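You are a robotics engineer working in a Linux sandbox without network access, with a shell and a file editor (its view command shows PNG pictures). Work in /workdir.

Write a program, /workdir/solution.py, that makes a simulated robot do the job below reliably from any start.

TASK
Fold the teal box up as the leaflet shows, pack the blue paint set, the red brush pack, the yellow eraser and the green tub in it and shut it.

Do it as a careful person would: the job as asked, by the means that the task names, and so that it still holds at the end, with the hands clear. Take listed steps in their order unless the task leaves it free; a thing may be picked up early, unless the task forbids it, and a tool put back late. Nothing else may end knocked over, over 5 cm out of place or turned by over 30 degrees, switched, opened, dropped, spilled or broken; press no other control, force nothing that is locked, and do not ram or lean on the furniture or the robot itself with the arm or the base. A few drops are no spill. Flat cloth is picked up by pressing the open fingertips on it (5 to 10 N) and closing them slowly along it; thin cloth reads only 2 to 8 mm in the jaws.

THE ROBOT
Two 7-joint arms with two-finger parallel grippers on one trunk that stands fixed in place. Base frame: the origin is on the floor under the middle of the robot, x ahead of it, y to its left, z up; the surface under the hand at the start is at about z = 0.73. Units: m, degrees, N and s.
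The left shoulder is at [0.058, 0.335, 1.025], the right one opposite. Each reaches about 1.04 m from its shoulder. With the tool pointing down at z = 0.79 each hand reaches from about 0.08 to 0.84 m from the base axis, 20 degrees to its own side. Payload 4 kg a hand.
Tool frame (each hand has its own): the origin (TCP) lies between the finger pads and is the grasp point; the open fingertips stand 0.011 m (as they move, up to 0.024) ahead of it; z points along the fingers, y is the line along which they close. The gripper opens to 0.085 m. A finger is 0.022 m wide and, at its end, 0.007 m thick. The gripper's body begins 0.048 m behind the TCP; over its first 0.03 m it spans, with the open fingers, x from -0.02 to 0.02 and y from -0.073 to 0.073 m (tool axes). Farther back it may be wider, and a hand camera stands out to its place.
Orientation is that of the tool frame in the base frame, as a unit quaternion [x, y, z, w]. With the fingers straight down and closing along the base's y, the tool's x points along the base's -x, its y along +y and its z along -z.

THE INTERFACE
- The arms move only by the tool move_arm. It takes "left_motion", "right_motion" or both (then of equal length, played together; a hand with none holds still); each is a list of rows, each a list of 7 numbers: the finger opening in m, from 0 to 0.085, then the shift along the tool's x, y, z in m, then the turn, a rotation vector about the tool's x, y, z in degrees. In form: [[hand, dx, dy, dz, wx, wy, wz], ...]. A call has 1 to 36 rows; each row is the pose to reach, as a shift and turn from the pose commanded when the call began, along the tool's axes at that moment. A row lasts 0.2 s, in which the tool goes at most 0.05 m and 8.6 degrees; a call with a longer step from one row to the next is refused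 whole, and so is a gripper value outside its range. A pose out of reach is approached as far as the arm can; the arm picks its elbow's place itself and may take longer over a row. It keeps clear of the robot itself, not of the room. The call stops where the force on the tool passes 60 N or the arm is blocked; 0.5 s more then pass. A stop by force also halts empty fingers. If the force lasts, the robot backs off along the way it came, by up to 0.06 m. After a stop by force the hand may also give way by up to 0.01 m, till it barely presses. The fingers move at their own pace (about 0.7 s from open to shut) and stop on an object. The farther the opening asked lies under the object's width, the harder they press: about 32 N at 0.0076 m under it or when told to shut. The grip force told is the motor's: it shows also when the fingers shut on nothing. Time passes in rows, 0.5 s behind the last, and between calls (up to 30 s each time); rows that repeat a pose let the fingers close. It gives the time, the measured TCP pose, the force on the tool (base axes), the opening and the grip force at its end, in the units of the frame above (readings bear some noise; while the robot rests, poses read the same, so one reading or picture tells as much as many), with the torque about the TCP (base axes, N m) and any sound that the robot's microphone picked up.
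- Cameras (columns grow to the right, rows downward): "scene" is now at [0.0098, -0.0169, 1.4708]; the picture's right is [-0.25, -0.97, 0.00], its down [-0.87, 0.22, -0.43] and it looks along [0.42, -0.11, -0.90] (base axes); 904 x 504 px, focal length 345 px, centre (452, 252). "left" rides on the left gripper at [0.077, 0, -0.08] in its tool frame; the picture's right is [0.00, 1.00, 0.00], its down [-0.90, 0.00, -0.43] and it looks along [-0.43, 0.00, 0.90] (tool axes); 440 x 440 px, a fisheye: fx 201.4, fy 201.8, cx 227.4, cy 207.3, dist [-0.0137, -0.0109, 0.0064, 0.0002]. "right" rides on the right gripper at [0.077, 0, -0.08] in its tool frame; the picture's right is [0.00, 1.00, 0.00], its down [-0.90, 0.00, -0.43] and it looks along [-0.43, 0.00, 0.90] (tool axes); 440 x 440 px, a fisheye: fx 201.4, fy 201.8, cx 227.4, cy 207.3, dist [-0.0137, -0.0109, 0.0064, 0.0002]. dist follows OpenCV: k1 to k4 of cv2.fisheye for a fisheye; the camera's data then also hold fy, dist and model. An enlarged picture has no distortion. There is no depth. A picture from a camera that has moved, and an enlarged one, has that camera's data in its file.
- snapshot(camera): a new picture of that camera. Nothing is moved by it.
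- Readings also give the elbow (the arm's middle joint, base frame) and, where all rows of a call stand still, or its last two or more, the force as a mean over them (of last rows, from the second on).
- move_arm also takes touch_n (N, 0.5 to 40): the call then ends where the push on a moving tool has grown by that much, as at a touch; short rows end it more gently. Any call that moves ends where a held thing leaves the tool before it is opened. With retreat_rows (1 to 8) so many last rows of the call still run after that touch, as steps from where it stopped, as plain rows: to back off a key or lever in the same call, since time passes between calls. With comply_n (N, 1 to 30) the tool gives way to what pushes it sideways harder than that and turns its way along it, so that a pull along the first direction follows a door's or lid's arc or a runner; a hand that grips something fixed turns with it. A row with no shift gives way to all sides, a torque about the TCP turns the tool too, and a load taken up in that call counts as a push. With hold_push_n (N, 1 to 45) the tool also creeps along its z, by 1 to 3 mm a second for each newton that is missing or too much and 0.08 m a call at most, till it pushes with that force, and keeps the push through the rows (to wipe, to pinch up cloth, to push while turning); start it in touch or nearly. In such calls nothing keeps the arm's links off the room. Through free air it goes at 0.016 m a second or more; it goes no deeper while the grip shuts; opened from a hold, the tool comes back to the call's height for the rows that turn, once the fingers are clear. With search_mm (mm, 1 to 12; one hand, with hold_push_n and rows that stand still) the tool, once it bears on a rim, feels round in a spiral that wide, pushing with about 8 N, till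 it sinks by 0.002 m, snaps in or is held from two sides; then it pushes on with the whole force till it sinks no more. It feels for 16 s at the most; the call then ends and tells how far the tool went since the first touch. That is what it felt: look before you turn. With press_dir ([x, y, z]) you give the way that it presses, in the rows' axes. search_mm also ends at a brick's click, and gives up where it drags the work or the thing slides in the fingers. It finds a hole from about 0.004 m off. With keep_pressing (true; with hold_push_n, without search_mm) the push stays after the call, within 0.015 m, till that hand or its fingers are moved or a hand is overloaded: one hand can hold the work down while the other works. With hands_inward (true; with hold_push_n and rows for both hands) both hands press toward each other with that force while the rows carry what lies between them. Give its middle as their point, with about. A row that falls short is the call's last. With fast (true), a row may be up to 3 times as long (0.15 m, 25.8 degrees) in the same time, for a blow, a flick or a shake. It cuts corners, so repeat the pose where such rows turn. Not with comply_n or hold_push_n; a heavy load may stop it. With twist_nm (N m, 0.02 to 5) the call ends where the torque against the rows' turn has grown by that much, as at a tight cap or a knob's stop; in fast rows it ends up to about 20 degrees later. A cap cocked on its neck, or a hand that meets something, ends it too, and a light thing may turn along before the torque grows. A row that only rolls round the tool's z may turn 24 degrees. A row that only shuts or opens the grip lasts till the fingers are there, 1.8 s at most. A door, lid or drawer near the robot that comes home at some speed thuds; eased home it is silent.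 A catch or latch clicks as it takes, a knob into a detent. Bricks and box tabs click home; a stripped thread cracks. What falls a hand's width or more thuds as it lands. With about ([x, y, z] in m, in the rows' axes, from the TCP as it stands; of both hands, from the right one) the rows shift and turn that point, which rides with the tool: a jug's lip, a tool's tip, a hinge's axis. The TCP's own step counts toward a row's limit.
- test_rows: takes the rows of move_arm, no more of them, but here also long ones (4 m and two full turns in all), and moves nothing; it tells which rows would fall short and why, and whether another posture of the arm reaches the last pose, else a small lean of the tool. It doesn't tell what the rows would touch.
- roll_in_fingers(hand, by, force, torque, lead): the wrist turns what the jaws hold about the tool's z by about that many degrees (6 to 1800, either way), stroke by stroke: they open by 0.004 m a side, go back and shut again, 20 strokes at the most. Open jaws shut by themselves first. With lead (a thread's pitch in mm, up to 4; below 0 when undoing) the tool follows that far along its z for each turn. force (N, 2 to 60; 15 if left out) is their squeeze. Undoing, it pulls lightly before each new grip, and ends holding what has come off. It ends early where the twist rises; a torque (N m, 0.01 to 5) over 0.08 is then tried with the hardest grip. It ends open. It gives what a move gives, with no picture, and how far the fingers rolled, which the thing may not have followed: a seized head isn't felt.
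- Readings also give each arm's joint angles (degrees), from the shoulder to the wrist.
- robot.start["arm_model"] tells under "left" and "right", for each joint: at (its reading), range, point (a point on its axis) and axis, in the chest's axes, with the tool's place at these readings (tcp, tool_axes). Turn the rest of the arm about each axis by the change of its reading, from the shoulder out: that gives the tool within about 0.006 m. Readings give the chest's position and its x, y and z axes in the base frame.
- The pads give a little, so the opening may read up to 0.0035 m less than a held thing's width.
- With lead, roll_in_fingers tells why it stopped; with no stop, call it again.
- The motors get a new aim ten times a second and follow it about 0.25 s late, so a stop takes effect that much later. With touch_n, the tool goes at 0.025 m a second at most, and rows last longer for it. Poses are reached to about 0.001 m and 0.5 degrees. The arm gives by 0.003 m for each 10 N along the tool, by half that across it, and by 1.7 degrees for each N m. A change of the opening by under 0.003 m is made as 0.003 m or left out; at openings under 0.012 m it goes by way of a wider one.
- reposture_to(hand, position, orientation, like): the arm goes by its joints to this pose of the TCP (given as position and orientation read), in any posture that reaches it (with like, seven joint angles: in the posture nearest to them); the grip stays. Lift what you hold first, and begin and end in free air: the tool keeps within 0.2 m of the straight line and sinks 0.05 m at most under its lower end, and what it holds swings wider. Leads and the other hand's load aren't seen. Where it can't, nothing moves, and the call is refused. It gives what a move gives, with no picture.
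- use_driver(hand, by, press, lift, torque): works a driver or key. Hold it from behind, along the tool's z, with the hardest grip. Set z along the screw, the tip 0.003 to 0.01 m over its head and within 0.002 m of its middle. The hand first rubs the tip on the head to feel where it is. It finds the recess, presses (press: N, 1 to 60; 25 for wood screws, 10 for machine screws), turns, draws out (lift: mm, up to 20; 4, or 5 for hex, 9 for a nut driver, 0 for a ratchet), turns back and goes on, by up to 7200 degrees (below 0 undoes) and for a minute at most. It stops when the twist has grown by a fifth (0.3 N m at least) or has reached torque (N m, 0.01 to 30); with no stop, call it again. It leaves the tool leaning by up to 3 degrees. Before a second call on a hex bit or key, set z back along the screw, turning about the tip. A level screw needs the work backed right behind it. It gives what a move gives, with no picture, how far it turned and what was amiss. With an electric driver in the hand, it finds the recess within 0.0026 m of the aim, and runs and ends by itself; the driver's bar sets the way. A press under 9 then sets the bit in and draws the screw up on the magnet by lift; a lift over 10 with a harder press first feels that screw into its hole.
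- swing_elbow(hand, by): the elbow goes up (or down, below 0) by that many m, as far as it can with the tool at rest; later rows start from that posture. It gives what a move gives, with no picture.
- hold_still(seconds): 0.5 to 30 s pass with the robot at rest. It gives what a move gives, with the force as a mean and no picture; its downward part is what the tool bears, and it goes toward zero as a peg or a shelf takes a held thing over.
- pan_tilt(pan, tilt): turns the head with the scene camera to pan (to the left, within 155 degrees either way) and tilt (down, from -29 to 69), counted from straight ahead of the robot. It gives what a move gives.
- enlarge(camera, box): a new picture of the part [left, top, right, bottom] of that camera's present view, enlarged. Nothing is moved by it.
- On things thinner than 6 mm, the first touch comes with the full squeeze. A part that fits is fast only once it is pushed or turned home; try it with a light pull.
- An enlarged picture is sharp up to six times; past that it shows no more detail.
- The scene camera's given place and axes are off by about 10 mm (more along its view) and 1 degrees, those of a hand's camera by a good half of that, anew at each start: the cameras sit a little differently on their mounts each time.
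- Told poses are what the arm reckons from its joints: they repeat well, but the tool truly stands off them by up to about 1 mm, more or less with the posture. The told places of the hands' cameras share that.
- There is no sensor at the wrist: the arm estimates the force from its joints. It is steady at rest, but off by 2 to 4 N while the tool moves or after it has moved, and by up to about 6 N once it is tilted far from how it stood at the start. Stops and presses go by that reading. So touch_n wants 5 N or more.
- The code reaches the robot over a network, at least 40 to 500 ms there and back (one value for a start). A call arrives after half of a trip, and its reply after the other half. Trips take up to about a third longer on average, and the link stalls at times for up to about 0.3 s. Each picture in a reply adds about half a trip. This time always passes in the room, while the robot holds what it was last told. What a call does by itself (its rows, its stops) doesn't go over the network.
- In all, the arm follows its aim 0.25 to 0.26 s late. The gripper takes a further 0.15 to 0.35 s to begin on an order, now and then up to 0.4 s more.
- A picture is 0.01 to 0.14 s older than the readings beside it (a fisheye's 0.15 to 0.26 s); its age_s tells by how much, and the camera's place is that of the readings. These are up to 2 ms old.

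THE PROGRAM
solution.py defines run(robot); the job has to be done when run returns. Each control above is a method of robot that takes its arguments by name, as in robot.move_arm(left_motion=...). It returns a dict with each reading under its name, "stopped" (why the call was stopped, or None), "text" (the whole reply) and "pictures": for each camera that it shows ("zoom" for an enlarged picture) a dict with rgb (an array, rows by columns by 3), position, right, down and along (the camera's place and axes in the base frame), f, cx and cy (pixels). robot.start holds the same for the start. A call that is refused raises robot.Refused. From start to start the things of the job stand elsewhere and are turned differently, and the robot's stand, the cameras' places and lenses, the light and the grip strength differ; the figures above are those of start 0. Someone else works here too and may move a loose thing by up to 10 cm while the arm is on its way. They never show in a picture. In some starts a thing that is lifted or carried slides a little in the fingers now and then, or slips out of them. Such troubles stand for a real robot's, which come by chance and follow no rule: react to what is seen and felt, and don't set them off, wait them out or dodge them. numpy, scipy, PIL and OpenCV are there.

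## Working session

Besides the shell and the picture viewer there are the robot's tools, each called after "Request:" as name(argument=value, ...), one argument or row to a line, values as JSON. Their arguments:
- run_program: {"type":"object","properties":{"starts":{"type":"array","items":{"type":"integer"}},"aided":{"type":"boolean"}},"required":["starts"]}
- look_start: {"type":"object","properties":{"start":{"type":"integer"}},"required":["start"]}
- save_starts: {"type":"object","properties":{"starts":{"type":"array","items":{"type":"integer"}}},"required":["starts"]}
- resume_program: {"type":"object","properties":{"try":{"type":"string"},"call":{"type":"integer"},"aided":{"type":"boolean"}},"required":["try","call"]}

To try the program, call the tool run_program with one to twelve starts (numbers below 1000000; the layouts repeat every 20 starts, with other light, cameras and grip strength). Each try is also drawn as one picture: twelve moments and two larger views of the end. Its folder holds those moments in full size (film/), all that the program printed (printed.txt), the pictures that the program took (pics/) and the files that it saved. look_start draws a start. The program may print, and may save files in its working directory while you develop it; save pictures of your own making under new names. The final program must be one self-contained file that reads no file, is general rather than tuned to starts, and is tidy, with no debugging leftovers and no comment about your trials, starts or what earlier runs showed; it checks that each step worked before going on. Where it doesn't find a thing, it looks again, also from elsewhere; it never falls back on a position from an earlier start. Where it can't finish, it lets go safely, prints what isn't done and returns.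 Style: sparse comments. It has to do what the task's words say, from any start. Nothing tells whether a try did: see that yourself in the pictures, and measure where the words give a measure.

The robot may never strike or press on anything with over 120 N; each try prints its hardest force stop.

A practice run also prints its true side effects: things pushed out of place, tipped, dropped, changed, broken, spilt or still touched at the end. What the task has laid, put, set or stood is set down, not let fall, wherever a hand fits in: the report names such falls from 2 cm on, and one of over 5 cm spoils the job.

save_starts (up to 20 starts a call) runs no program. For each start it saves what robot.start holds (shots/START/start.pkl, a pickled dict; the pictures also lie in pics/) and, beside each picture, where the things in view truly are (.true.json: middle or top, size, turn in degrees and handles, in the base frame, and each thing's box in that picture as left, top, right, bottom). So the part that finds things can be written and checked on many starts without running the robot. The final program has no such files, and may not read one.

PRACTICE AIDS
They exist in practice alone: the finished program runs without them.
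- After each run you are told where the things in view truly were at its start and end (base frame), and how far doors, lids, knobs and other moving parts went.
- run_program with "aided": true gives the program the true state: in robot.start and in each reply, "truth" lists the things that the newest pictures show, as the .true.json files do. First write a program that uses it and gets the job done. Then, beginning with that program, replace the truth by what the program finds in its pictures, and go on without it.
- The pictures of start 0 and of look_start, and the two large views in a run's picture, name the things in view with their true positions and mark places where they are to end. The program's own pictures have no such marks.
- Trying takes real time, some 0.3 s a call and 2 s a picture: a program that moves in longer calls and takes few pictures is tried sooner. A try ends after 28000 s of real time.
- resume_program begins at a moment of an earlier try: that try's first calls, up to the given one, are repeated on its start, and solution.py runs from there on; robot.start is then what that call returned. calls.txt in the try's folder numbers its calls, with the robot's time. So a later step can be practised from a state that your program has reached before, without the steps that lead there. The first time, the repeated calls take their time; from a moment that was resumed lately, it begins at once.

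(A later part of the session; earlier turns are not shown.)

Request:
run_program(
  starts=[113,114,115,116,117,118,119],
)

```text
start 113: the program ran to its end; ended at 960 s after 469 calls; force stops 0; side effects: none; picture: runs/072_start113/film.png
truly, at the start (base frame, m): teal box middle [0.443, -0.16, 0.731], turned 170.0 degrees; blue paint set middle [0.534, 0.166, 0.752], turned 180.0 degrees; teal box inside top [0.443, -0.161, 0.733], turned 170.0 degrees; red brush pack middle [0.533, 0.078, 0.751], turned 180.0 degrees; yellow eraser middle [0.576, 0.262, 0.751], turned 180.0 degrees; green tub middle [0.492, 0.263, 0.76], turned 180.0 degrees; starter goods board middle [0.534, 0.178, 0.736], turned 180.0 degrees; teal box front wall middle [0.462, -0.049, 0.731], turned to -0.0 degrees (shut 90.0, open 0.0); teal box wall top middle [0.467, -0.021, 0.731], turned to -0.0 degrees (shut 90.0, open 0.0); teal box inner wall middle [0.472, 0.007, 0.731], turned to -0.0 degrees (shut 90.0, open 0.0); teal box right front ear middle [0.357, -0.03, 0.731], turned to -0.0 degrees (shut 90.0, open 0.0); teal box right side middle [0.337, -0.141, 0.731], turned to -0.0 degrees (shut 90.0, open 0.0); teal box left front ear middle [0.568, -0.067, 0.731], turned to -0.0 degrees (shut 90.0, open 0.0); teal box left side middle [0.548, -0.178, 0.731], turned to -0.0 degrees (shut 90.0, open 0.0); teal box back wall middle [0.423, -0.27, 0.731], turned to -0.0 degrees (shut 90.0, open 0.0); teal box right back ear middle [0.318, -0.251, 0.731], turned to 0.0 degrees (shut 90.0, open 0.0)
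truly, at the end (base frame, m): teal box middle [0.457, -0.192, 0.731], turned 179.0 degrees; blue paint set middle [0.457, -0.195, 0.743], turned 178.0 degrees; teal box inside top [0.457, -0.194, 0.733], turned 179.0 degrees; red brush pack middle [0.458, -0.25, 0.746], turned 179.0 degrees; yellow eraser middle [0.431, -0.146, 0.742], turned 179.0 degrees; green tub middle [0.486, -0.146, 0.751], turned -179.0 degrees; teal box wall top middle [0.459, -0.108, 0.783], turned to 90.2 degrees (shut 90.0, open 0.0); teal box front wall middle [0.459, -0.105, 0.757], turned to 89.4 degrees (shut 90.0, open 0.0); teal box inner wall middle [0.459, -0.112, 0.757], turned to 89.0 degrees (shut 90.0, open 0.0); teal box lid flap middle [0.459, -0.116, 0.76], turned to 88.5 degrees (shut 90.0, open 0.0); teal box right front ear middle [0.406, -0.108, 0.757], turned to 89.6 degrees (shut 90.0, open 0.0); teal box back wall middle [0.456, -0.279, 0.757], turned to 89.2 degrees (shut 90.0, open 0.0); teal box left back ear middle [0.509, -0.276, 0.757], turned to 89.5 degrees (shut 90.0, open 0.0); teal box right back ear middle [0.403, -0.274, 0.757], turned to 89.5 degrees (shut 90.0, open 0.0); teal box lid middle [0.457, -0.198, 0.782], turned to 91.5 degrees (shut 90.0, open 0.0); teal box left lid wing middle [0.535, -0.196, 0.762], turned to 87.9 degrees (shut 90.0, open 0.0)
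truly, parts that move: teal box front wall turns from 90 (shut) to 0 (open) degrees: -0 at the start, -0.8 to 90.6 on the way, 89.4 at the end; teal box wall top turns from 90 (shut) to 0 (open) degrees: -0 at the start, -1.6 to 95.1 on the way, 90.2 at the end; teal box inner wall turns from 90 (shut) to 0 (open) degrees: -0 at the start, -0 to 109.7 on the way, 89 at the end; teal box right front ear turns from 90 (shut) to 0 (open) degrees: -0 at the start, -27.9 to 151.5 on the way, 89.6 at the end; teal box right side turns from 90 (shut) to 0 (open) degrees: -0 at the start, -0 to 146.6 on the way, 89.3 at the end; teal box left front ear turns from 90 (shut) to 0 (open) degrees: -0 at the start, -30.9 to 150.2 on the way, 89.6 at the end; teal box left side turns from 90 (shut) to 0 (open) degrees: -0 at the start, -0 to 147.5 on the way, 89.3 at the end; teal box back wall turns from 90 (shut) to 0 (open) degrees: -0 at the start, -0.9 to 90.5 on the way, 89.2 at the end
Trouble: packing the red brush pack
Trouble: packing the red brush pack
The box is folded, packed and shut.

start 114: the program ran to its end; ended at 854 s after 389 calls; force stops 0; side effects: none; picture: runs/072_start114/film.png
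truly, at the start (base frame, m): teal box middle [0.56, -0.168, 0.731], turned -172.0 degrees; blue paint set middle [0.656, 0.193, 0.752], turned -76.0 degrees; teal box inside top [0.56, -0.17, 0.733], turned -172.0 degrees; red brush pack middle [0.741, 0.215, 0.751], turned -76.0 degrees; yellow eraser middle [0.551, 0.209, 0.751], turned -76.0 degrees; green tub middle [0.572, 0.128, 0.76], turned -76.0 degrees; starter goods board middle [0.644, 0.19, 0.736], turned -76.0 degrees; teal box right side middle [0.453, -0.183, 0.731], turned to -0.0 degrees (shut 90.0, open 0.0); teal box back wall middle [0.575, -0.279, 0.731], turned to -0.0 degrees (shut 90.0, open 0.0); teal box right back ear middle [0.469, -0.293, 0.731], turned to 0.0 degrees (shut 90.0, open 0.0); teal box front wall middle [0.544, -0.057, 0.731], turned to -0.0 degrees (shut 90.0, open 0.0); teal box right front ear middle [0.438, -0.071, 0.731], turned to -0.0 degrees (shut 90.0, open 0.0); teal box wall top middle [0.54, -0.028, 0.731], turned to -0.0 degrees (shut 90.0, open 0.0); teal box left side middle [0.666, -0.154, 0.731], turned to -0.0 degrees (shut 90.0, open 0.0); teal box inner wall middle [0.536, 0.0, 0.731], turned to -0.0 degrees (shut 90.0, open 0.0); teal box left back ear middle [0.681, -0.264, 0.731], turned to 0.0 degrees (shut 90.0, open 0.0)
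truly, at the end (base frame, m): teal box middle [0.449, -0.192, 0.731], turned 180.0 degrees; blue paint set middle [0.452, -0.2, 0.743], turned 2.0 degrees; red brush pack middle [0.453, -0.261, 0.742], turned 0.0 degrees; yellow eraser middle [0.423, -0.148, 0.742], turned 178.0 degrees; green tub middle [0.48, -0.148, 0.751], turned -78.0 degrees; teal box wall top middle [0.449, -0.108, 0.783], turned to 88.3 degrees (shut 90.0, open 0.0); teal box front wall middle [0.449, -0.105, 0.757], turned to 89.4 degrees (shut 90.0, open 0.0); teal box inner wall middle [0.449, -0.112, 0.758], turned to 90.9 degrees (shut 90.0, open 0.0); teal box lid flap middle [0.449, -0.116, 0.757], turned to 88.1 degrees (shut 90.0, open 0.0); teal box right front ear middle [0.396, -0.109, 0.757], turned to 89.6 degrees (shut 90.0, open 0.0); teal box back wall middle [0.449, -0.279, 0.757], turned to 89.6 degrees (shut 90.0, open 0.0); teal box left back ear middle [0.502, -0.275, 0.757], turned to 89.6 degrees (shut 90.0, open 0.0); teal box right back ear middle [0.395, -0.275, 0.757], turned to 89.6 degrees (shut 90.0, open 0.0); teal box lid middle [0.449, -0.197, 0.78], turned to 92.1 degrees (shut 90.0, open 0.0); teal box left lid wing middle [0.526, -0.195, 0.76], turned to 88.0 degrees (shut 90.0, open 0.0); teal box right lid wing middle [0.371, -0.195, 0.76], turned to 87.9 degrees (shut 90.0, open 0.0)
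truly, parts that move: teal box right side turns from 90 (shut) to 0 (open) degrees: -0 at the start, -0 to 147.1 on the way, 89 at the end; teal box back wall turns from 90 (shut) to 0 (open) degrees: -0 at the start, -0.1 to 90.5 on the way, 89.6 at the end; teal box right back ear turns from 90 (shut) to 0 (open) degrees: 0 at the start, -29.4 to 155.3 on the way, 89.6 at the end; teal box front wall turns from 90 (shut) to 0 (open) degrees: -0 at the start, -0.1 to 90.6 on the way, 89.4 at the end; teal box right front ear turns from 90 (shut) to 0 (open) degrees: -0 at the start, -29.4 to 148.3 on the way, 89.6 at the end; teal box wall top turns from 90 (shut) to 0 (open) degrees: -0 at the start, -1.6 to 92.6 on the way, 88.3 at the end; teal box left side turns from 90 (shut) to 0 (open) degrees: -0 at the start, -0.2 to 146.8 on the way, 89.7 at the end; teal box inner wall turns from 90 (shut) to 0 (open) degrees: -0 at the start, -0 to 109.4 on the way, 90.9 at the end
The box is folded, packed and shut.

start 115: the program ran to its end; ended at 886 s after 353 calls; force stops 0; side effects: none; picture: runs/072_start115/film.png
truly, at the start (base frame, m): teal box middle [0.504, -0.079, 0.732], turned 175.0 degrees; blue paint set middle [0.431, 0.241, 0.753], turned 144.0 degrees; teal box inside top [0.504, -0.081, 0.733], turned 175.0 degrees; red brush pack middle [0.379, 0.17, 0.752], turned 144.0 degrees; yellow eraser middle [0.522, 0.294, 0.752], turned 144.0 degrees; green tub middle [0.455, 0.343, 0.761], turned 144.0 degrees; teal box right side middle [0.397, -0.069, 0.732], turned to 0.0 degrees (shut 90.0, open 0.0); teal box right front ear middle [0.408, 0.043, 0.732], turned to -0.0 degrees (shut 90.0, open 0.0); starter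 goods board middle [0.438, 0.25, 0.737], turned 144.0 degrees; teal box right back ear middle [0.387, -0.18, 0.732], turned to 0.0 degrees (shut 90.0, open 0.0); teal box front wall middle [0.514, 0.033, 0.732], turned to 0.0 degrees (shut 90.0, open 0.0); teal box wall top middle [0.517, 0.062, 0.732], turned to -0.1 degrees (shut 90.0, open 0.0); teal box inner wall middle [0.52, 0.09, 0.732], turned to -0.0 degrees (shut 90.0, open 0.0); teal box back wall middle [0.494, -0.191, 0.732], turned to -0.0 degrees (shut 90.0, open 0.0); teal box left side middle [0.611, -0.089, 0.732], turned to -0.0 degrees (shut 90.0, open 0.0); teal box left front ear middle [0.621, 0.023, 0.732], turned to -0.0 degrees (shut 90.0, open 0.0)
truly, at the end (base frame, m): teal box middle [0.458, -0.191, 0.731], turned 179.0 degrees; blue paint set middle [0.459, -0.195, 0.743], turned 179.0 degrees; teal box inside top [0.458, -0.193, 0.733], turned 179.0 degrees; red brush pack middle [0.459, -0.252, 0.742], turned 179.0 degrees; yellow eraser middle [0.43, -0.146, 0.742], turned 179.0 degrees; green tub middle [0.488, -0.147, 0.751], turned 142.0 degrees; teal box wall top middle [0.46, -0.108, 0.783], turned to 90.5 degrees (shut 90.0, open 0.0); teal box front wall middle [0.46, -0.105, 0.757], turned to 89.4 degrees (shut 90.0, open 0.0); teal box inner wall middle [0.46, -0.112, 0.757], turned to 88.7 degrees (shut 90.0, open 0.0); teal box lid flap middle [0.46, -0.116, 0.759], turned to 88.2 degrees (shut 90.0, open 0.0); teal box right front ear middle [0.407, -0.107, 0.757], turned to 89.6 degrees (shut 90.0, open 0.0); teal box back wall middle [0.457, -0.278, 0.757], turned to 89.0 degrees (shut 90.0, open 0.0); teal box left back ear middle [0.51, -0.276, 0.757], turned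 to 89.7 degrees (shut 90.0, open 0.0); teal box right back ear middle [0.404, -0.274, 0.757], turned to 89.7 degrees (shut 90.0, open 0.0); teal box lid middle [0.458, -0.197, 0.781], turned to 91.8 degrees (shut 90.0, open 0.0); teal box right lid wing middle [0.381, -0.193, 0.761], turned to 87.9 degrees (shut 90.0, open 0.0)
truly, parts that move: teal box right side turns from 90 (shut) to 0 (open) degrees: 0 at the start, 0 to 146.5 on the way, 89.3 at the end; teal box right front ear turns from 90 (shut) to 0 (open) degrees: -0 at the start, -27.9 to 150.5 on the way, 89.6 at the end; teal box right back ear turns from 90 (shut) to 0 (open) degrees: 0 at the start, -27.9 to 154.2 on the way, 89.7 at the end; teal box front wall turns from 90 (shut) to 0 (open) degrees: 0 at the start, -1.2 to 90.6 on the way, 89.4 at the end; teal box wall top turns from 90 (shut) to 0 (open) degrees: -0.1 at the start, -2.6 to 93.5 on the way, 90.5 at the end; teal box inner wall turns from 90 (shut) to 0 (open) degrees: -0 at the start, -0 to 109.9 on the way, 88.7 at the end; teal box back wall turns from 90 (shut) to 0 (open) degrees: -0 at the start, -0.6 to 90.5 on the way, 89 at the end; teal box left side turns from 90 (shut) to 0 (open) degrees: -0 at the start, -0 to 146.7 on the way, 89.3 at the end
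The box is folded, packed and shut.

start 116: the program ran to its end; ended at 797 s after 343 calls; force stops 0; side effects: none; picture: runs/072_start116/film.png
truly, at the start (base frame, m): teal box middle [0.35, -0.144, 0.731], turned -156.0 degrees; blue paint set middle [0.463, 0.189, 0.752], turned -109.0 degrees; teal box inside top [0.351, -0.146, 0.733], turned -156.0 degrees; red brush pack middle [0.546, 0.16, 0.751], turned -109.0 degrees; yellow eraser middle [0.385, 0.261, 0.751], turned -109.0 degrees; green tub middle [0.357, 0.181, 0.76], turned -109.0 degrees; starter box leaflet middle [0.741, -0.124, 0.863], turned -94.0 degrees; teal box left side middle [0.449, -0.101, 0.731], turned to -0.0 degrees (shut 90.0, open 0.0); teal box left back ear middle [0.493, -0.204, 0.731], turned to 0.0 degrees (shut 90.0, open 0.0); teal box left front ear middle [0.403, 0.002, 0.731], turned to -0.0 degrees (shut 90.0, open 0.0); teal box back wall middle [0.396, -0.247, 0.731], turned to -0.0 degrees (shut 90.0, open 0.0); teal box left lid wing middle [0.529, -0.309, 0.731], turned to 0.0 degrees (shut 90.0, open 0.0); teal box front wall middle [0.305, -0.042, 0.731], turned to -0.0 degrees (shut 90.0, open 0.0); teal box wall top middle [0.294, -0.015, 0.731], turned to -0.0 degrees (shut 90.0, open 0.0); starter goods board middle [0.452, 0.193, 0.736], turned -109.0 degrees; teal box lid middle [0.439, -0.345, 0.731], turned to 0.0 degrees (shut 90.0, open 0.0)
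truly, at the end (base frame, m): teal box middle [0.458, -0.189, 0.731], turned 179.0 degrees; blue paint set middle [0.458, -0.191, 0.743], turned 179.0 degrees; teal box inside top [0.458, -0.191, 0.733], turned 179.0 degrees; red brush pack middle [0.458, -0.246, 0.742], turned 179.0 degrees; yellow eraser middle [0.43, -0.143, 0.742], turned 178.0 degrees; green tub middle [0.489, -0.142, 0.751], turned -110.0 degrees; teal box wall top middle [0.46, -0.106, 0.782], turned to 90.6 degrees (shut 90.0, open 0.0); teal box front wall middle [0.46, -0.102, 0.757], turned to 89.4 degrees (shut 90.0, open 0.0); teal box inner wall middle [0.46, -0.11, 0.757], turned to 88.6 degrees (shut 90.0, open 0.0); teal box lid flap middle [0.46, -0.113, 0.758], turned to 88.9 degrees (shut 90.0, open 0.0); teal box right front ear middle [0.407, -0.105, 0.757], turned to 89.6 degrees (shut 90.0, open 0.0); teal box back wall middle [0.456, -0.276, 0.757], turned to 90.0 degrees (shut 90.0, open 0.0); teal box left back ear middle [0.51, -0.273, 0.757], turned to 89.9 degrees (shut 90.0, open 0.0); teal box right back ear middle [0.403, -0.271, 0.757], turned to 89.9 degrees (shut 90.0, open 0.0); teal box lid middle [0.458, -0.194, 0.781], turned to 91.3 degrees (shut 90.0, open 0.0); teal box right lid wing middle [0.38, -0.19, 0.761], turned to 87.9 degrees (shut 90.0, open 0.0)
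truly, parts that move: teal box left side turns from 90 (shut) to 0 (open) degrees: -0 at the start, -0 to 147.5 on the way, 89.3 at the end; teal box left back ear turns from 90 (shut) to 0 (open) degrees: 0 at the start, -30.9 to 154.1 on the way, 89.9 at the end; teal box left front ear turns from 90 (shut) to 0 (open) degrees: -0 at the start, -30.9 to 148.5 on the way, 89.6 at the end; teal box back wall turns from 90 (shut) to 0 (open) degrees: -0 at the start, -0.9 to 90.5 on the way, 90 at the end; teal box left lid wing turns from 90 (shut) to 0 (open) degrees: 0 at the start, 0 to 145.8 on the way, 87.5 at the end; teal box front wall turns from 90 (shut) to 0 (open) degrees: -0 at the start, -0.1 to 90.6 on the way, 89.4 at the end; teal box wall top turns from 90 (shut) to 0 (open) degrees: -0 at the start, -1.6 to 95.9 on the way, 90.6 at the end; teal box lid turns from 90 (shut) to 0 (open) degrees: 0 at the start, 0 to 91.3 on the way, 91.3 at the end
The box is folded, packed and shut.

start 117: the program ran to its end; ended at 795 s after 345 calls; force stops 0; side effects: none; picture: runs/072_start117/film.png
truly, at the start (base frame, m): teal box middle [0.498, -0.18, 0.731], turned -155.0 degrees; blue paint set middle [0.508, 0.255, 0.752], turned -22.0 degrees; teal box inside top [0.498, -0.181, 0.733], turned -155.0 degrees; red brush pack middle [0.541, 0.336, 0.751], turned -22.0 degrees; yellow eraser middle [0.432, 0.181, 0.751], turned -22.0 degrees; green tub middle [0.51, 0.149, 0.76], turned -22.0 degrees; teal box left side middle [0.595, -0.135, 0.731], turned to -0.0 degrees (shut 90.0, open 0.0); teal box left front ear middle [0.548, -0.033, 0.731], turned to -0.0 degrees (shut 90.0, open 0.0); teal box front wall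 middle [0.451, -0.078, 0.731], turned to -0.0 degrees (shut 90.0, open 0.0); teal box wall top middle [0.439, -0.051, 0.731], turned to -0.0 degrees (shut 90.0, open 0.0); starter goods board middle [0.503, 0.244, 0.736], turned -22.0 degrees; teal box inner wall middle [0.427, -0.025, 0.731], turned to -0.0 degrees (shut 90.0, open 0.0); teal box left back ear middle [0.641, -0.237, 0.731], turned to 0.0 degrees (shut 90.0, open 0.0); teal box back wall middle [0.544, -0.282, 0.731], turned to -0.0 degrees (shut 90.0, open 0.0); teal box right side middle [0.4, -0.224, 0.731], turned to -0.0 degrees (shut 90.0, open 0.0); teal box right front ear middle [0.354, -0.122, 0.731], turned to -0.0 degrees (shut 90.0, open 0.0)
truly, at the end (base frame, m): teal box middle [0.452, -0.185, 0.731], turned 180.0 degrees; blue paint set middle [0.45, -0.188, 0.743], turned -1.0 degrees; teal box inside top [0.452, -0.187, 0.733], turned 180.0 degrees; red brush pack middle [0.451, -0.244, 0.742], turned 0.0 degrees; yellow eraser middle [0.425, -0.136, 0.742], turned 0.0 degrees; green tub middle [0.482, -0.138, 0.751], turned -20.0 degrees; teal box wall top middle [0.452, -0.102, 0.783], turned to 89.3 degrees (shut 90.0, open 0.0); teal box front wall middle [0.452, -0.098, 0.757], turned to 89.4 degrees (shut 90.0, open 0.0); teal box inner wall middle [0.452, -0.106, 0.757], turned to 89.9 degrees (shut 90.0, open 0.0); teal box lid flap middle [0.452, -0.109, 0.757], turned to 88.6 degrees (shut 90.0, open 0.0); teal box right front ear middle [0.4, -0.102, 0.757], turned to 89.6 degrees (shut 90.0, open 0.0); teal box back wall middle [0.451, -0.272, 0.757], turned to 90.0 degrees (shut 90.0, open 0.0); teal box right back ear middle [0.398, -0.269, 0.757], turned to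 89.6 degrees (shut 90.0, open 0.0); teal box left back ear middle [0.505, -0.269, 0.757], turned to 89.6 degrees (shut 90.0, open 0.0); teal box lid middle [0.452, -0.19, 0.78], turned to 91.6 degrees (shut 90.0, open 0.0); teal box right lid wing middle [0.374, -0.187, 0.76], turned to 87.9 degrees (shut 90.0, open 0.0)
truly, parts that move: teal box left side turns from 90 (shut) to 0 (open) degrees: -0 at the start, -0 to 148.3 on the way, 89.3 at the end; teal box left front ear turns from 90 (shut) to 0 (open) degrees: -0 at the start, -34.8 to 149.2 on the way, 89.6 at the end; teal box front wall turns from 90 (shut) to 0 (open) degrees: -0 at the start, -0.1 to 90.7 on the way, 89.4 at the end; teal box wall top turns from 90 (shut) to 0 (open) degrees: -0 at the start, -1.6 to 93.5 on the way, 89.3 at the end; teal box inner wall turns from 90 (shut) to 0 (open) degrees: -0 at the start, -0 to 109.6 on the way, 89.9 at the end; teal box left back ear turns from 90 (shut) to 0 (open) degrees: 0 at the start, -34.7 to 154.6 on the way, 89.6 at the end; teal box back wall turns from 90 (shut) to 0 (open) degrees: -0 at the start, -1 to 90.5 on the way, 90 at the end; teal box right side turns from 90 (shut) to 0 (open) degrees: -0 at the start, -0 to 146.8 on the way, 89.3 at the end
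The box is folded, packed and shut.

start 118: the program ran to its end; ended at 746 s after 328 calls; force stops 0; side effects: none; picture: runs/072_start118/film.png
truly, at the start (base frame, m): teal box middle [0.564, -0.194, 0.731], turned 143.0 degrees; blue paint set middle [0.584, 0.256, 0.752], turned 60.0 degrees; teal box inside top [0.563, -0.195, 0.733], turned 143.0 degrees; red brush pack middle [0.508, 0.3, 0.751], turned 60.0 degrees; yellow eraser middle [0.648, 0.171, 0.751], turned 60.0 degrees; green tub middle [0.689, 0.244, 0.76], turned 60.0 degrees; starter goods board middle [0.595, 0.25, 0.736], turned 60.0 degrees; teal box right side middle [0.479, -0.129, 0.731], turned to -0.0 degrees (shut 90.0, open 0.0); teal box right back ear middle [0.411, -0.218, 0.731], turned to 0.0 degrees (shut 90.0, open 0.0); teal box right front ear middle [0.547, -0.04, 0.731], turned to -0.0 degrees (shut 90.0, open 0.0); teal box back wall middle [0.496, -0.283, 0.731], turned to -0.0 degrees (shut 90.0, open 0.0); teal box front wall middle [0.632, -0.105, 0.731], turned to -0.0 degrees (shut 90.0, open 0.0); teal box wall top middle [0.65, -0.082, 0.731], turned to -0.0 degrees (shut 90.0, open 0.0); teal box left side middle [0.649, -0.259, 0.731], turned to -0.0 degrees (shut 90.0, open 0.0); teal box inner wall middle [0.667, -0.059, 0.731], turned to -0.0 degrees (shut 90.0, open 0.0); teal box left back ear middle [0.581, -0.348, 0.731], turned to 0.0 degrees (shut 90.0, open 0.0)
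truly, at the end (base frame, m): teal box middle [0.454, -0.143, 0.731], turned -178.0 degrees; blue paint set middle [0.458, -0.147, 0.743], turned 1.0 degrees; teal box inside top [0.454, -0.145, 0.733], turned -178.0 degrees; red brush pack middle [0.455, -0.203, 0.742], turned 2.0 degrees; yellow eraser middle [0.427, -0.1, 0.742], turned 1.0 degrees; green tub middle [0.481, -0.097, 0.751], turned 63.0 degrees; teal box wall top middle [0.451, -0.06, 0.782], turned to 92.5 degrees (shut 90.0, open 0.0); teal box front wall middle [0.451, -0.057, 0.757], turned to 89.5 degrees (shut 90.0, open 0.0); teal box inner wall middle [0.451, -0.064, 0.757], turned to 86.7 degrees (shut 90.0, open 0.0); teal box lid flap middle [0.451, -0.068, 0.758], turned to 87.4 degrees (shut 90.0, open 0.0); teal box right front ear middle [0.399, -0.061, 0.757], turned to 89.6 degrees (shut 90.0, open 0.0); teal box back wall middle [0.456, -0.231, 0.757], turned to 88.6 degrees (shut 90.0, open 0.0); teal box left back ear middle [0.509, -0.225, 0.757], turned to 89.6 degrees (shut 90.0, open 0.0); teal box right back ear middle [0.403, -0.228, 0.757], turned to 89.6 degrees (shut 90.0, open 0.0); teal box lid middle [0.454, -0.15, 0.781], turned to 92.5 degrees (shut 90.0, open 0.0); teal box right lid wing middle [0.376, -0.149, 0.761], turned to 88.0 degrees (shut 90.0, open 0.0)
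truly, parts that move: teal box right side turns from 90 (shut) to 0 (open) degrees: -0 at the start, -0 to 146.8 on the way, 89.7 at the end; teal box right back ear turns from 90 (shut) to 0 (open) degrees: 0 at the start, -28 to 156.6 on the way, 89.6 at the end; teal box right front ear turns from 90 (shut) to 0 (open) degrees: -0 at the start, -28.1 to 150.8 on the way, 89.6 at the end; teal box back wall turns from 90 (shut) to 0 (open) degrees: -0 at the start, -0.7 to 90.5 on the way, 88.6 at the end; teal box front wall turns from 90 (shut) to 0 (open) degrees: -0 at the start, -0.1 to 90.6 on the way, 89.5 at the end; teal box wall top turns from 90 (shut) to 0 (open) degrees: -0 at the start, -1.6 to 92.6 on the way, 92.5 at the end; teal box left side turns from 90 (shut) to 0 (open) degrees: -0 at the start, -0.3 to 148.4 on the way, 89.7 at the end; teal box inner wall turns from 90 (shut) to 0 (open) degrees: -0 at the start, -0 to 109.8 on the way, 86.7 at the end
The box is folded, packed and shut.

start 119: the program ran to its end; ended at 868 s after 324 calls; force stops 0; side effects: none; picture: runs/072_start119/film.png
truly, at the start (base frame, m): teal box middle [0.52, -0.163, 0.731], turned -179.0 degrees; blue paint set middle [0.593, 0.257, 0.752], turned -56.0 degrees; teal box inside top [0.52, -0.165, 0.733], turned -179.0 degrees; red brush pack middle [0.665, 0.307, 0.751], turned -56.0 degrees; yellow eraser middle [0.489, 0.236, 0.751], turned -56.0 degrees; green tub middle [0.537, 0.167, 0.76], turned -56.0 degrees; teal box front wall middle [0.518, -0.051, 0.731], turned to -0.0 degrees (shut 90.0, open 0.0); teal box wall top middle [0.517, -0.022, 0.731], turned to -0.0 degrees (shut 90.0, open 0.0); teal box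 left side middle [0.627, -0.161, 0.731], turned to -0.0 degrees (shut 90.0, open 0.0); teal box left front ear middle [0.625, -0.049, 0.731], turned to -0.0 degrees (shut 90.0, open 0.0); teal box inner wall middle [0.516, 0.006, 0.731], turned to -0.0 degrees (shut 90.0, open 0.0); teal box right side middle [0.412, -0.165, 0.731], turned to -0.0 degrees (shut 90.0, open 0.0); teal box right front ear middle [0.411, -0.053, 0.731], turned to -0.0 degrees (shut 90.0, open 0.0); teal box back wall middle [0.522, -0.276, 0.731], turned to -0.0 degrees (shut 90.0, open 0.0); teal box left back ear middle [0.629, -0.273, 0.731], turned to 0.0 degrees (shut 90.0, open 0.0); teal box right back ear middle [0.415, -0.277, 0.731], turned to 0.0 degrees (shut 90.0, open 0.0)
truly, at the end (base frame, m): teal box middle [0.457, -0.195, 0.731], turned 177.0 degrees; blue paint set middle [0.455, -0.199, 0.743], turned -3.0 degrees; teal box inside top [0.457, -0.197, 0.733], turned 177.0 degrees; red brush pack middle [0.454, -0.254, 0.742], turned -3.0 degrees; yellow eraser middle [0.433, -0.148, 0.742], turned -3.0 degrees; green tub middle [0.487, -0.15, 0.751], turned -56.0 degrees; teal box wall top middle [0.461, -0.112, 0.782], turned to 91.5 degrees (shut 90.0, open 0.0); teal box front wall middle [0.461, -0.109, 0.757], turned to 89.4 degrees (shut 90.0, open 0.0); teal box inner wall middle [0.46, -0.116, 0.757], turned to 87.7 degrees (shut 90.0, open 0.0); teal box lid flap middle [0.46, -0.12, 0.758], turned to 86.9 degrees (shut 90.0, open 0.0); teal box right front ear middle [0.408, -0.11, 0.757], turned to 89.6 degrees (shut 90.0, open 0.0); teal box back wall middle [0.453, -0.283, 0.757], turned to 88.4 degrees (shut 90.0, open 0.0); teal box left back ear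 middle [0.506, -0.281, 0.757], turned to 89.6 degrees (shut 90.0, open 0.0); teal box right back ear middle [0.4, -0.276, 0.757], turned to 89.6 degrees (shut 90.0, open 0.0); teal box lid middle [0.456, -0.202, 0.781], turned to 93.0 degrees (shut 90.0, open 0.0); teal box right lid wing middle [0.379, -0.195, 0.761], turned to 87.9 degrees (shut 90.0, open 0.0)
truly, parts that move: teal box front wall turns from 90 (shut) to 0 (open) degrees: -0 at the start, -0.1 to 90.8 on the way, 89.4 at the end; teal box wall top turns from 90 (shut) to 0 (open) degrees: -0 at the start, -1.5 to 92.3 on the way, 91.5 at the end; teal box left side turns from 90 (shut) to 0 (open) degrees: -0 at the start, -0 to 146.9 on the way, 89.5 at the end; teal box left front ear turns from 90 (shut) to 0 (open) degrees: -0 at the start, -28.3 to 150.2 on the way, 89.6 at the end; teal box inner wall turns from 90 (shut) to 0 (open) degrees: -0 at the start, -0 to 109.5 on the way, 87.7 at the end; teal box right side turns from 90 (shut) to 0 (open) degrees: -0 at the start, -0 to 147.3 on the way, 89.5 at the end; teal box right front ear turns from 90 (shut) to 0 (open) degrees: -0 at the start, -30.1 to 153 on the way, 89.6 at the end; teal box back wall turns from 90 (shut) to 0 (open) degrees: -0 at the start, -0.6 to 90.5 on the way, 88.4 at the end
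The box is folded, packed and shut.
```

```bash
cd /workdir; cmp solution.py tmp/final_a.py && echo same; ls runs/072_start113; cat runs/072_start113/printed.txt; ls runs/072_start113/pics | wc -l; ls runs/072_start113/film
```

```text
same
calls.txt
film
film.png
pics
printed.txt
solution.py
Trouble: packing the red brush pack
Trouble: packing the red brush pack
The box is folded, packed and shut.
248
00_0s.png
01_45s.png
02_75s.png
03_122s.png
04_174s.png
05_220s.png
06_311s.png
07_389s.png
08_544s.png
09_756s.png
10_838s.png
11_960s.png
```

View /workdir/runs/072_start113/film.png

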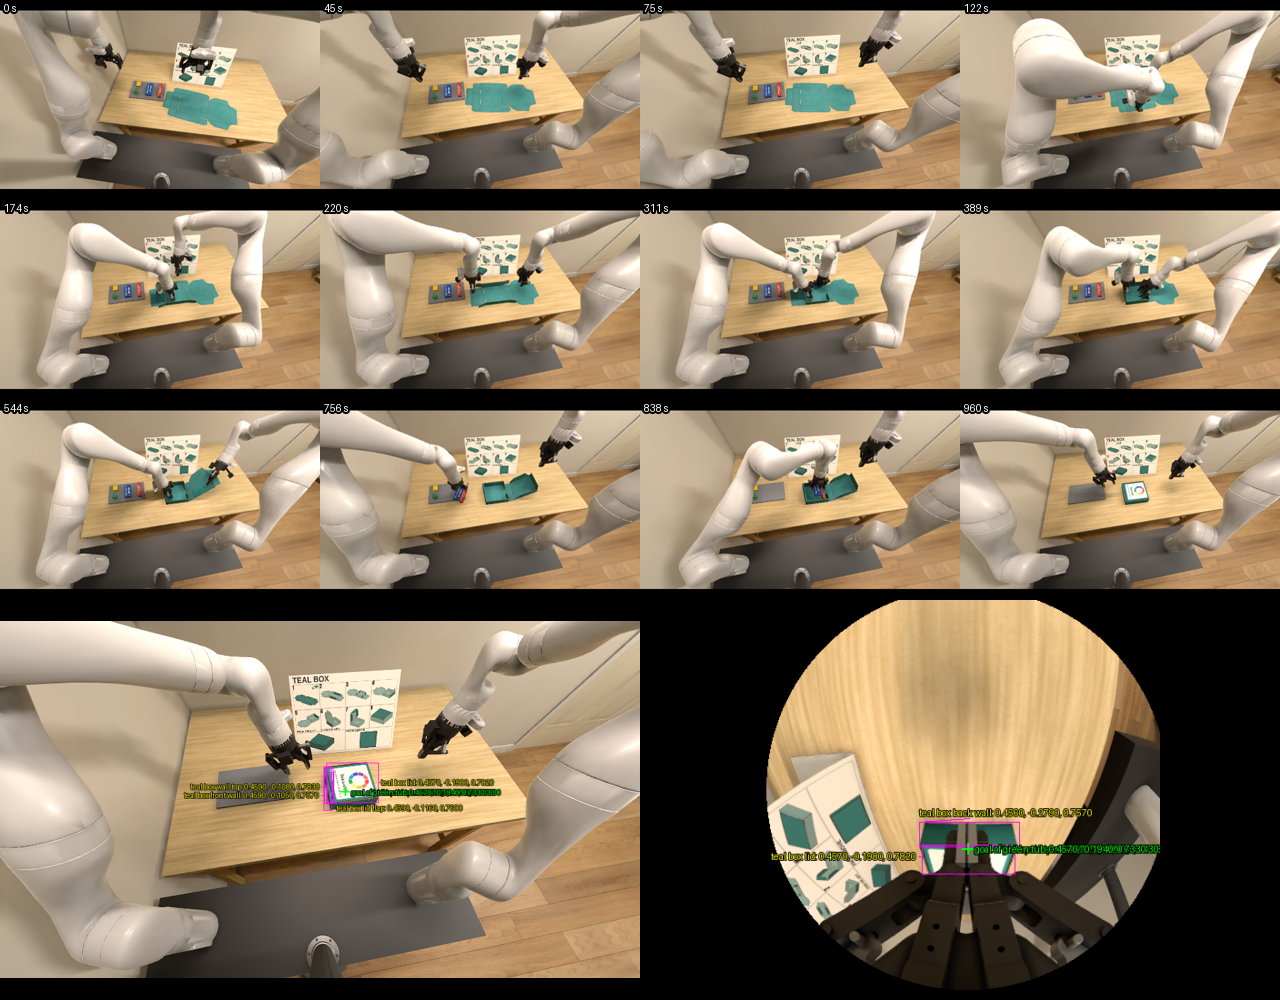

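```bash
cd /workdir; wc -l runs/072_start113/calls.txt; awk '{print}' runs/072_start113/calls.txt | sed -n '300,440p' | cut -c1-200; ls runs/072_start113/pics | grep png | tr '\n' ' '
```

```text
469 runs/072_start113/calls.txt
300 685.4 s snapshot
301 687.6 s move_arm
302 689.6 s move_arm
303 691.1 s move_arm
304 691.3 s enlarge
305 693.6 s reposture_to
306 694.5 s move_arm
307 694.6 s snapshot
308 695.7 s move_arm
309 695.8 s snapshot
310 698.0 s move_arm
311 700.5 s move_arm
312 702.1 s move_arm
313 704.9 s move_arm
314 708.0 s move_arm
315 710.6 s move_arm
316 713.7 s move_arm
317 713.8 s enlarge
318 716.9 s reposture_to
319 718.2 s move_arm
320 718.3 s snapshot
321 719.7 s move_arm
322 719.8 s snapshot
323 722.5 s move_arm
324 724.3 s move_arm
325 725.9 s move_arm
326 726.0 s enlarge
327 728.3 s reposture_to
328 729.1 s move_arm
329 729.2 s snapshot
330 730.5 s move_arm
331 730.8 s snapshot
332 733.0 s move_arm
333 734.8 s move_arm
334 736.5 s move_arm
335 736.6 s enlarge
336 739.0 s reposture_to
337 739.8 s move_arm
338 739.9 s snapshot
339 741.2 s move_arm
340 741.3 s snapshot
341 743.5 s move_arm
342 745.3 s move_arm
343 746.9 s move_arm
344 747.0 s enlarge
345 749.4 s reposture_to
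346 750.2 s move_arm
347 750.3 s snapshot
348 751.6 s move_arm
349 751.7 s snapshot
350 753.9 s move_arm
351 755.7 s move_arm
352 757.3 s move_arm
353 757.4 s enlarge
354 759.7 s reposture_to
355 760.5 s move_arm
356 760.6 s snapshot
357 761.7 s move_arm
358 761.8 s snapshot
359 764.0 s move_arm
360 766.3 s move_arm
361 767.9 s move_arm
362 768.0 s enlarge
363 770.3 s reposture_to
364 771.1 s move_arm
365 771.2 s snapshot
366 772.2 s move_arm
367 772.5 s snapshot
368 775.5 s move_arm
369 777.3 s move_arm
370 778.1 s move_arm
371 779.7 s move_arm
372 779.8 s enlarge
373 782.2 s reposture_to
374 783.0 s move_arm
375 783.0 s snapshot
376 784.0 s move_arm
377 784.1 s snapshot
378 786.9 s move_arm
379 788.8 s move_arm
380 790.4 s move_arm
381 790.5 s enlarge
382 791.9 s move_arm
383 792.0 s snapshot
384 794.2 s move_arm
385 796.1 s move_arm
386 796.2 s enlarge
387 800.3 s move_arm
388 800.4 s enlarge
389 801.8 s move_arm
390 801.9 s snapshot
391 802.8 s move_arm
392 805.8 s move_arm
393 808.4 s move_arm
394 808.5 s snapshot
395 811.8 s move_arm
396 814.2 s move_arm
397 818.9 s move_arm
398 820.4 s move_arm
399 820.5 s enlarge
400 820.7 s enlarge
401 824.7 s move_arm
402 824.8 s enlarge
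403 828.0 s reposture_to
404 829.3 s move_arm
405 829.4 s snapshot
406 831.5 s move_arm
407 832.9 s move_arm
408 833.0 s enlarge
409 836.8 s move_arm
410 836.9 s enlarge
411 838.3 s move_arm
412 838.4 s snapshot
413 839.3 s move_arm
414 842.3 s move_arm
415 844.7 s move_arm
416 844.8 s snapshot
417 847.0 s move_arm
418 847.1 s enlarge
419 854.5 s reposture_to
420 855.8 s move_arm
421 855.8 s snapshot
422 858.0 s move_arm
423 859.9 s move_arm
424 860.0 s enlarge
425 864.9 s move_arm
426 865.0 s enlarge
427 866.4 s move_arm
428 866.5 s snapshot
429 867.4 s move_arm
430 870.4 s move_arm
431 873.0 s move_arm
432 873.1 s snapshot
433 876.5 s move_arm
434 879.0 s reposture_to
435 879.0 s enlarge
436 886.9 s reposture_to
437 888.1 s move_arm
438 888.2 s snapshot
439 890.4 s move_arm
440 891.6 s move_arm
000_left.png 000_right.png 000_scene.png 007_scene.png 013_scene.png 014_zoom.png 016_right.png 019_right.png 021_right.png 024_right.png 026_right.png 030_left.png 033_left.png 035_scene.png 038_zoom.png 044_zoom.png 056_zoom.png 060_zoom.png 065_zoom.png 072_zoom.png 073_zoom.png 093_zoom.png 096_zoom.png 101_zoom.png 108_zoom.png 109_zoom.png 127_zoom.png 129_zoom.png 133_zoom.png 141_zoom.png 148_zoom.png 152_zoom.png 157_zoom.png 164_zoom.png 171_zoom.png 174_zoom.png 179_zoom.png 181_zoom.png 185_zoom.png 193_zoom.png 199_zoom.png 218_zoom.png 230_zoom.png 237_zoom.png 240_zoom.png 241_zoom.png 243_zoom.png 247_zoom.png 254_zoom.png 263_zoom.png 272_zoom.png 273_zoom.png 282_zoom.png 283_zoom.png 292_zoom.png 293_zoom.png 296_zoom.png 299_left.png 303_zoom.png 306_left.png 311_zoom.png 314_left.png 318_zoom.png 321_left.png 325_zoom.png 328_left.png 332_zoom.png 335_left.png 340_zoom.png 343_left.png 347_zoom.png 350_left.png 352_left.png 360_zoom.png 364_left.png 366_left.png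 370_zoom.png 373_left.png 375_left.png 379_zoom.png 382_left.png 384_left.png 388_zoom.png 391_left.png 393_left.png 398_zoom.png 401_left.png 403_left.png 407_zoom.png 410_left.png 412_left.png 417_zoom.png 420_left.png 422_left.png 426_zoom.png 428_left.png 432_zoom.png 434_zoom.png 436_left.png 440_left.png 445_zoom.png 446_zoom.png 448_zoom.png 451_left.png 454_zoom.png 456_zoom.png 459_left.png 463_left.png 465_zoom.png 468_left.png 471_zoom.png 473_zoom.png 475_left.png 479_left.png 482_zoom.png 486_left.png 489_zoom.png 491_zoom.png 493_left.png 497_left.png 500_zoom.png 501_zoom.png 502_zoom.png 518_zoom.png 
```

```bash
cd /workdir; grep -n "def " solution.py | sed -n '1,200p'
```

```text
26:def sind(a):
30:def cosd(a):
34:def wrap(a, period=360):
38:def turn(axis, deg):
42:def tip_ahead(opening):
47:def stance(cam, lean=0.0, toward=0.0):
54:    def __init__(self, p, R, w):
57:    def moved(self, d=(0, 0, 0), w=None):
60:    def backed(self, d, w=None):
63:    def angle(self, other):
66:    def toward(self, other, t):
72:    def __init__(self, o, yaw):
75:    def world(self, mm):
78:    def local(self, p):
81:    def toward(self, other, t):
84:    def near(self, other, mm, deg=180, period=360):
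87:    def tip(self, mm, R, w=0.0, at=(0, 0, 0)):
93:def elbow(h, pose, swivel):
105:    def __init__(self, robot):
109:    def measured(self, h):
113:    def force(self, h):
116:    def lag(self, h):
120:    def sync(self, *hands):
124:    def wait(self, seconds):
127:    def rows(self, paths, step, deg):
138:    def play(self, rows, options):
149:    def go(self, left=None, right=None, step=0.03, deg=8.0, carrying=False, **options):
176:    def move(self, h, path, **options):
179:    def both(self, pairs, **options):
182:    def joints(self, h, pose, swivel, seed):
185:        def misfit(q):
197:    def reposture(self, h, pose, swivel, seed=(0, 40, 0, 90, 0, 60, 0)):
205:    def swing(self, h, pose, swivel):
211:    def set_elbow(self, h, swivel):
222:def mirrored(half):
226:def blank():
249:    def __init__(self, parent, outline):
267:def descendants(name):
271:def outline(box, fold, eye, names=PANELS):
275:    def place(name):
295:    def __init__(self, name, size, place, heading, hues, saturation):
299:    def postures(self):
305:    def corners(self, size):
324:    def __init__(self, picture, error, mount=np.eye(3)):
333:    def correct(self, error):
339:    def project(self, points):
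349:    def ground(self, uv, z, guess):
353:    def pixels_per_mm(self, point):
357:    def sample(image, uv):
360:    def edges(self, points, tangents, normals):
366:    def contrast(self, edges, off):
372:    def match(self, edges, reach):
387:    def search(self, box, fold, panels=PANELS):
404:    def scan(self, box, fold, ranges, off):
410:    def refine(self, box, fold, names=(), panels=PANELS):
414:        def edges(x):
418:        def misfit(x):
429:    def patches(self, good):
442:    def surround(self, hull):
448:    def fit(self, hull, corners, start):
454:        def misfit(x):
462:def calibrate(box, views):
467:    def apply(x):
472:    def misfit(x):
493:    def __init__(self, view, z):
511:    def room(self, points):
515:    def guesses(self):
524:    def __init__(self, at, size, misfit):
535:    def __init__(self, robot):
539:    def view(self, camera, mount=np.eye(3)):
542:    def zoom(self, centre, half):
550:    def find_blank(self, z):
555:    def calibrate(self, box, views):
564:    def find_box(self, box, fold, names):
583:    def find_good(self, good, view, table, expected=None):
599:    def find_held(self, good, view, held):
618:def strip(wall, top, inner, r=50.2):
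627:def strip_face(wall, top, inner, r):
632:def ray(t):
637:def lid_point(back, lid, s):
641:def axes(y, z):
648:    def __init__(self, box, crease, out, cam):
652:    def __call__(self, d, z, lean=12):
656:    def angle(self, pose):
661:def pads(box, x, z, y=0, lean=12, cams=(-90, -90)):
665:def on_flap(box, back, lid, flap, w=0.0):
670:def on_wing(box, back, lid, s, a, tilt=25, w=0.0):
677:def on_wall(box, y=0, tilt=0):
683:def strain(h, pose):
694:def grip_strain(box, grip):
710:def workplace(table):
712:    def cost(box):
726:def route(table, start, goal, grip):
728:    def way(via, n):
731:    def cost(via):
741:    def __init__(self, robot):
746:    def look(self, *names):
751:    def hand_view(self, h):
754:    def park(self, *hands):
765:    def hold(self, h, x, y, lean=20, force=18, brace=(0, 0, 0)):
783:    def aside(self):
790:    def let_go(self):
801:    def seek_blank(self):
808:    def feel_table(self, box):
817:    def survey(self):
840:    def shove(self, side, y, by, w):
849:    def carry(self, way, grip):
866:    def place_blank(self):
889:    def crease(self, name, bend, top, most, want, least, *also):
904:    def crack(self, h, crease, out, cam, length):
922:    def bend_side(self, h, name, top):
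947:    def fold_sides(self):
952:    def bend_ear(self, h, s, top):
955:        def at(a, off=0, up=0):
970:    def fold_ear_pair(self, h, names):
977:    def straighten_sides(self):
984:    def fold_ears(self):
990:    def raise_front(self):
1006:    def bend_top(self, r):
1026:    def roll_front(self):
1042:    def seat_front(self):
1054:    def front_stands(self):
1060:    def fold_front(self):
1074:    def lead(self, h, way):
1086:    def recentre(self, mm, deg):
1091:    def steady(self):
1097:    def lid_folds(self):
1100:    def pinch(self, pose):
1105:    def lift_lid(self):
1116:    def swing_back(self):
1129:    def raise_back(self):
1146:    def bend_wing(self, name, top):
1161:    def bend_flap(self, top):
1174:    def fold_lid(self):
1181:    def clash(self, q):
1186:    def grips(self, good, seen):
1201:    def stand_by(self):
1207:    def locate(self, good):
1221:    def inspect(self, good, seen):
1237:    def clear_wall(self):
1244:    def holding(self):
1247:    def release(self, wider):
1252:    def put_back(self):
1261:    def pick(self, good, seen):
1272:    def put(self, good, seen):
1296:    def in_place(self, good, seen):
1302:    def pack_good(self, good):
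1325:    def pack(self):
1331:    def ease_side(self, s):
1338:    def make_way(self):
1347:    def shut(self):
1394:def succeeds(job, step):
1403:def attempt(job, step):
1412:def run(robot):
```

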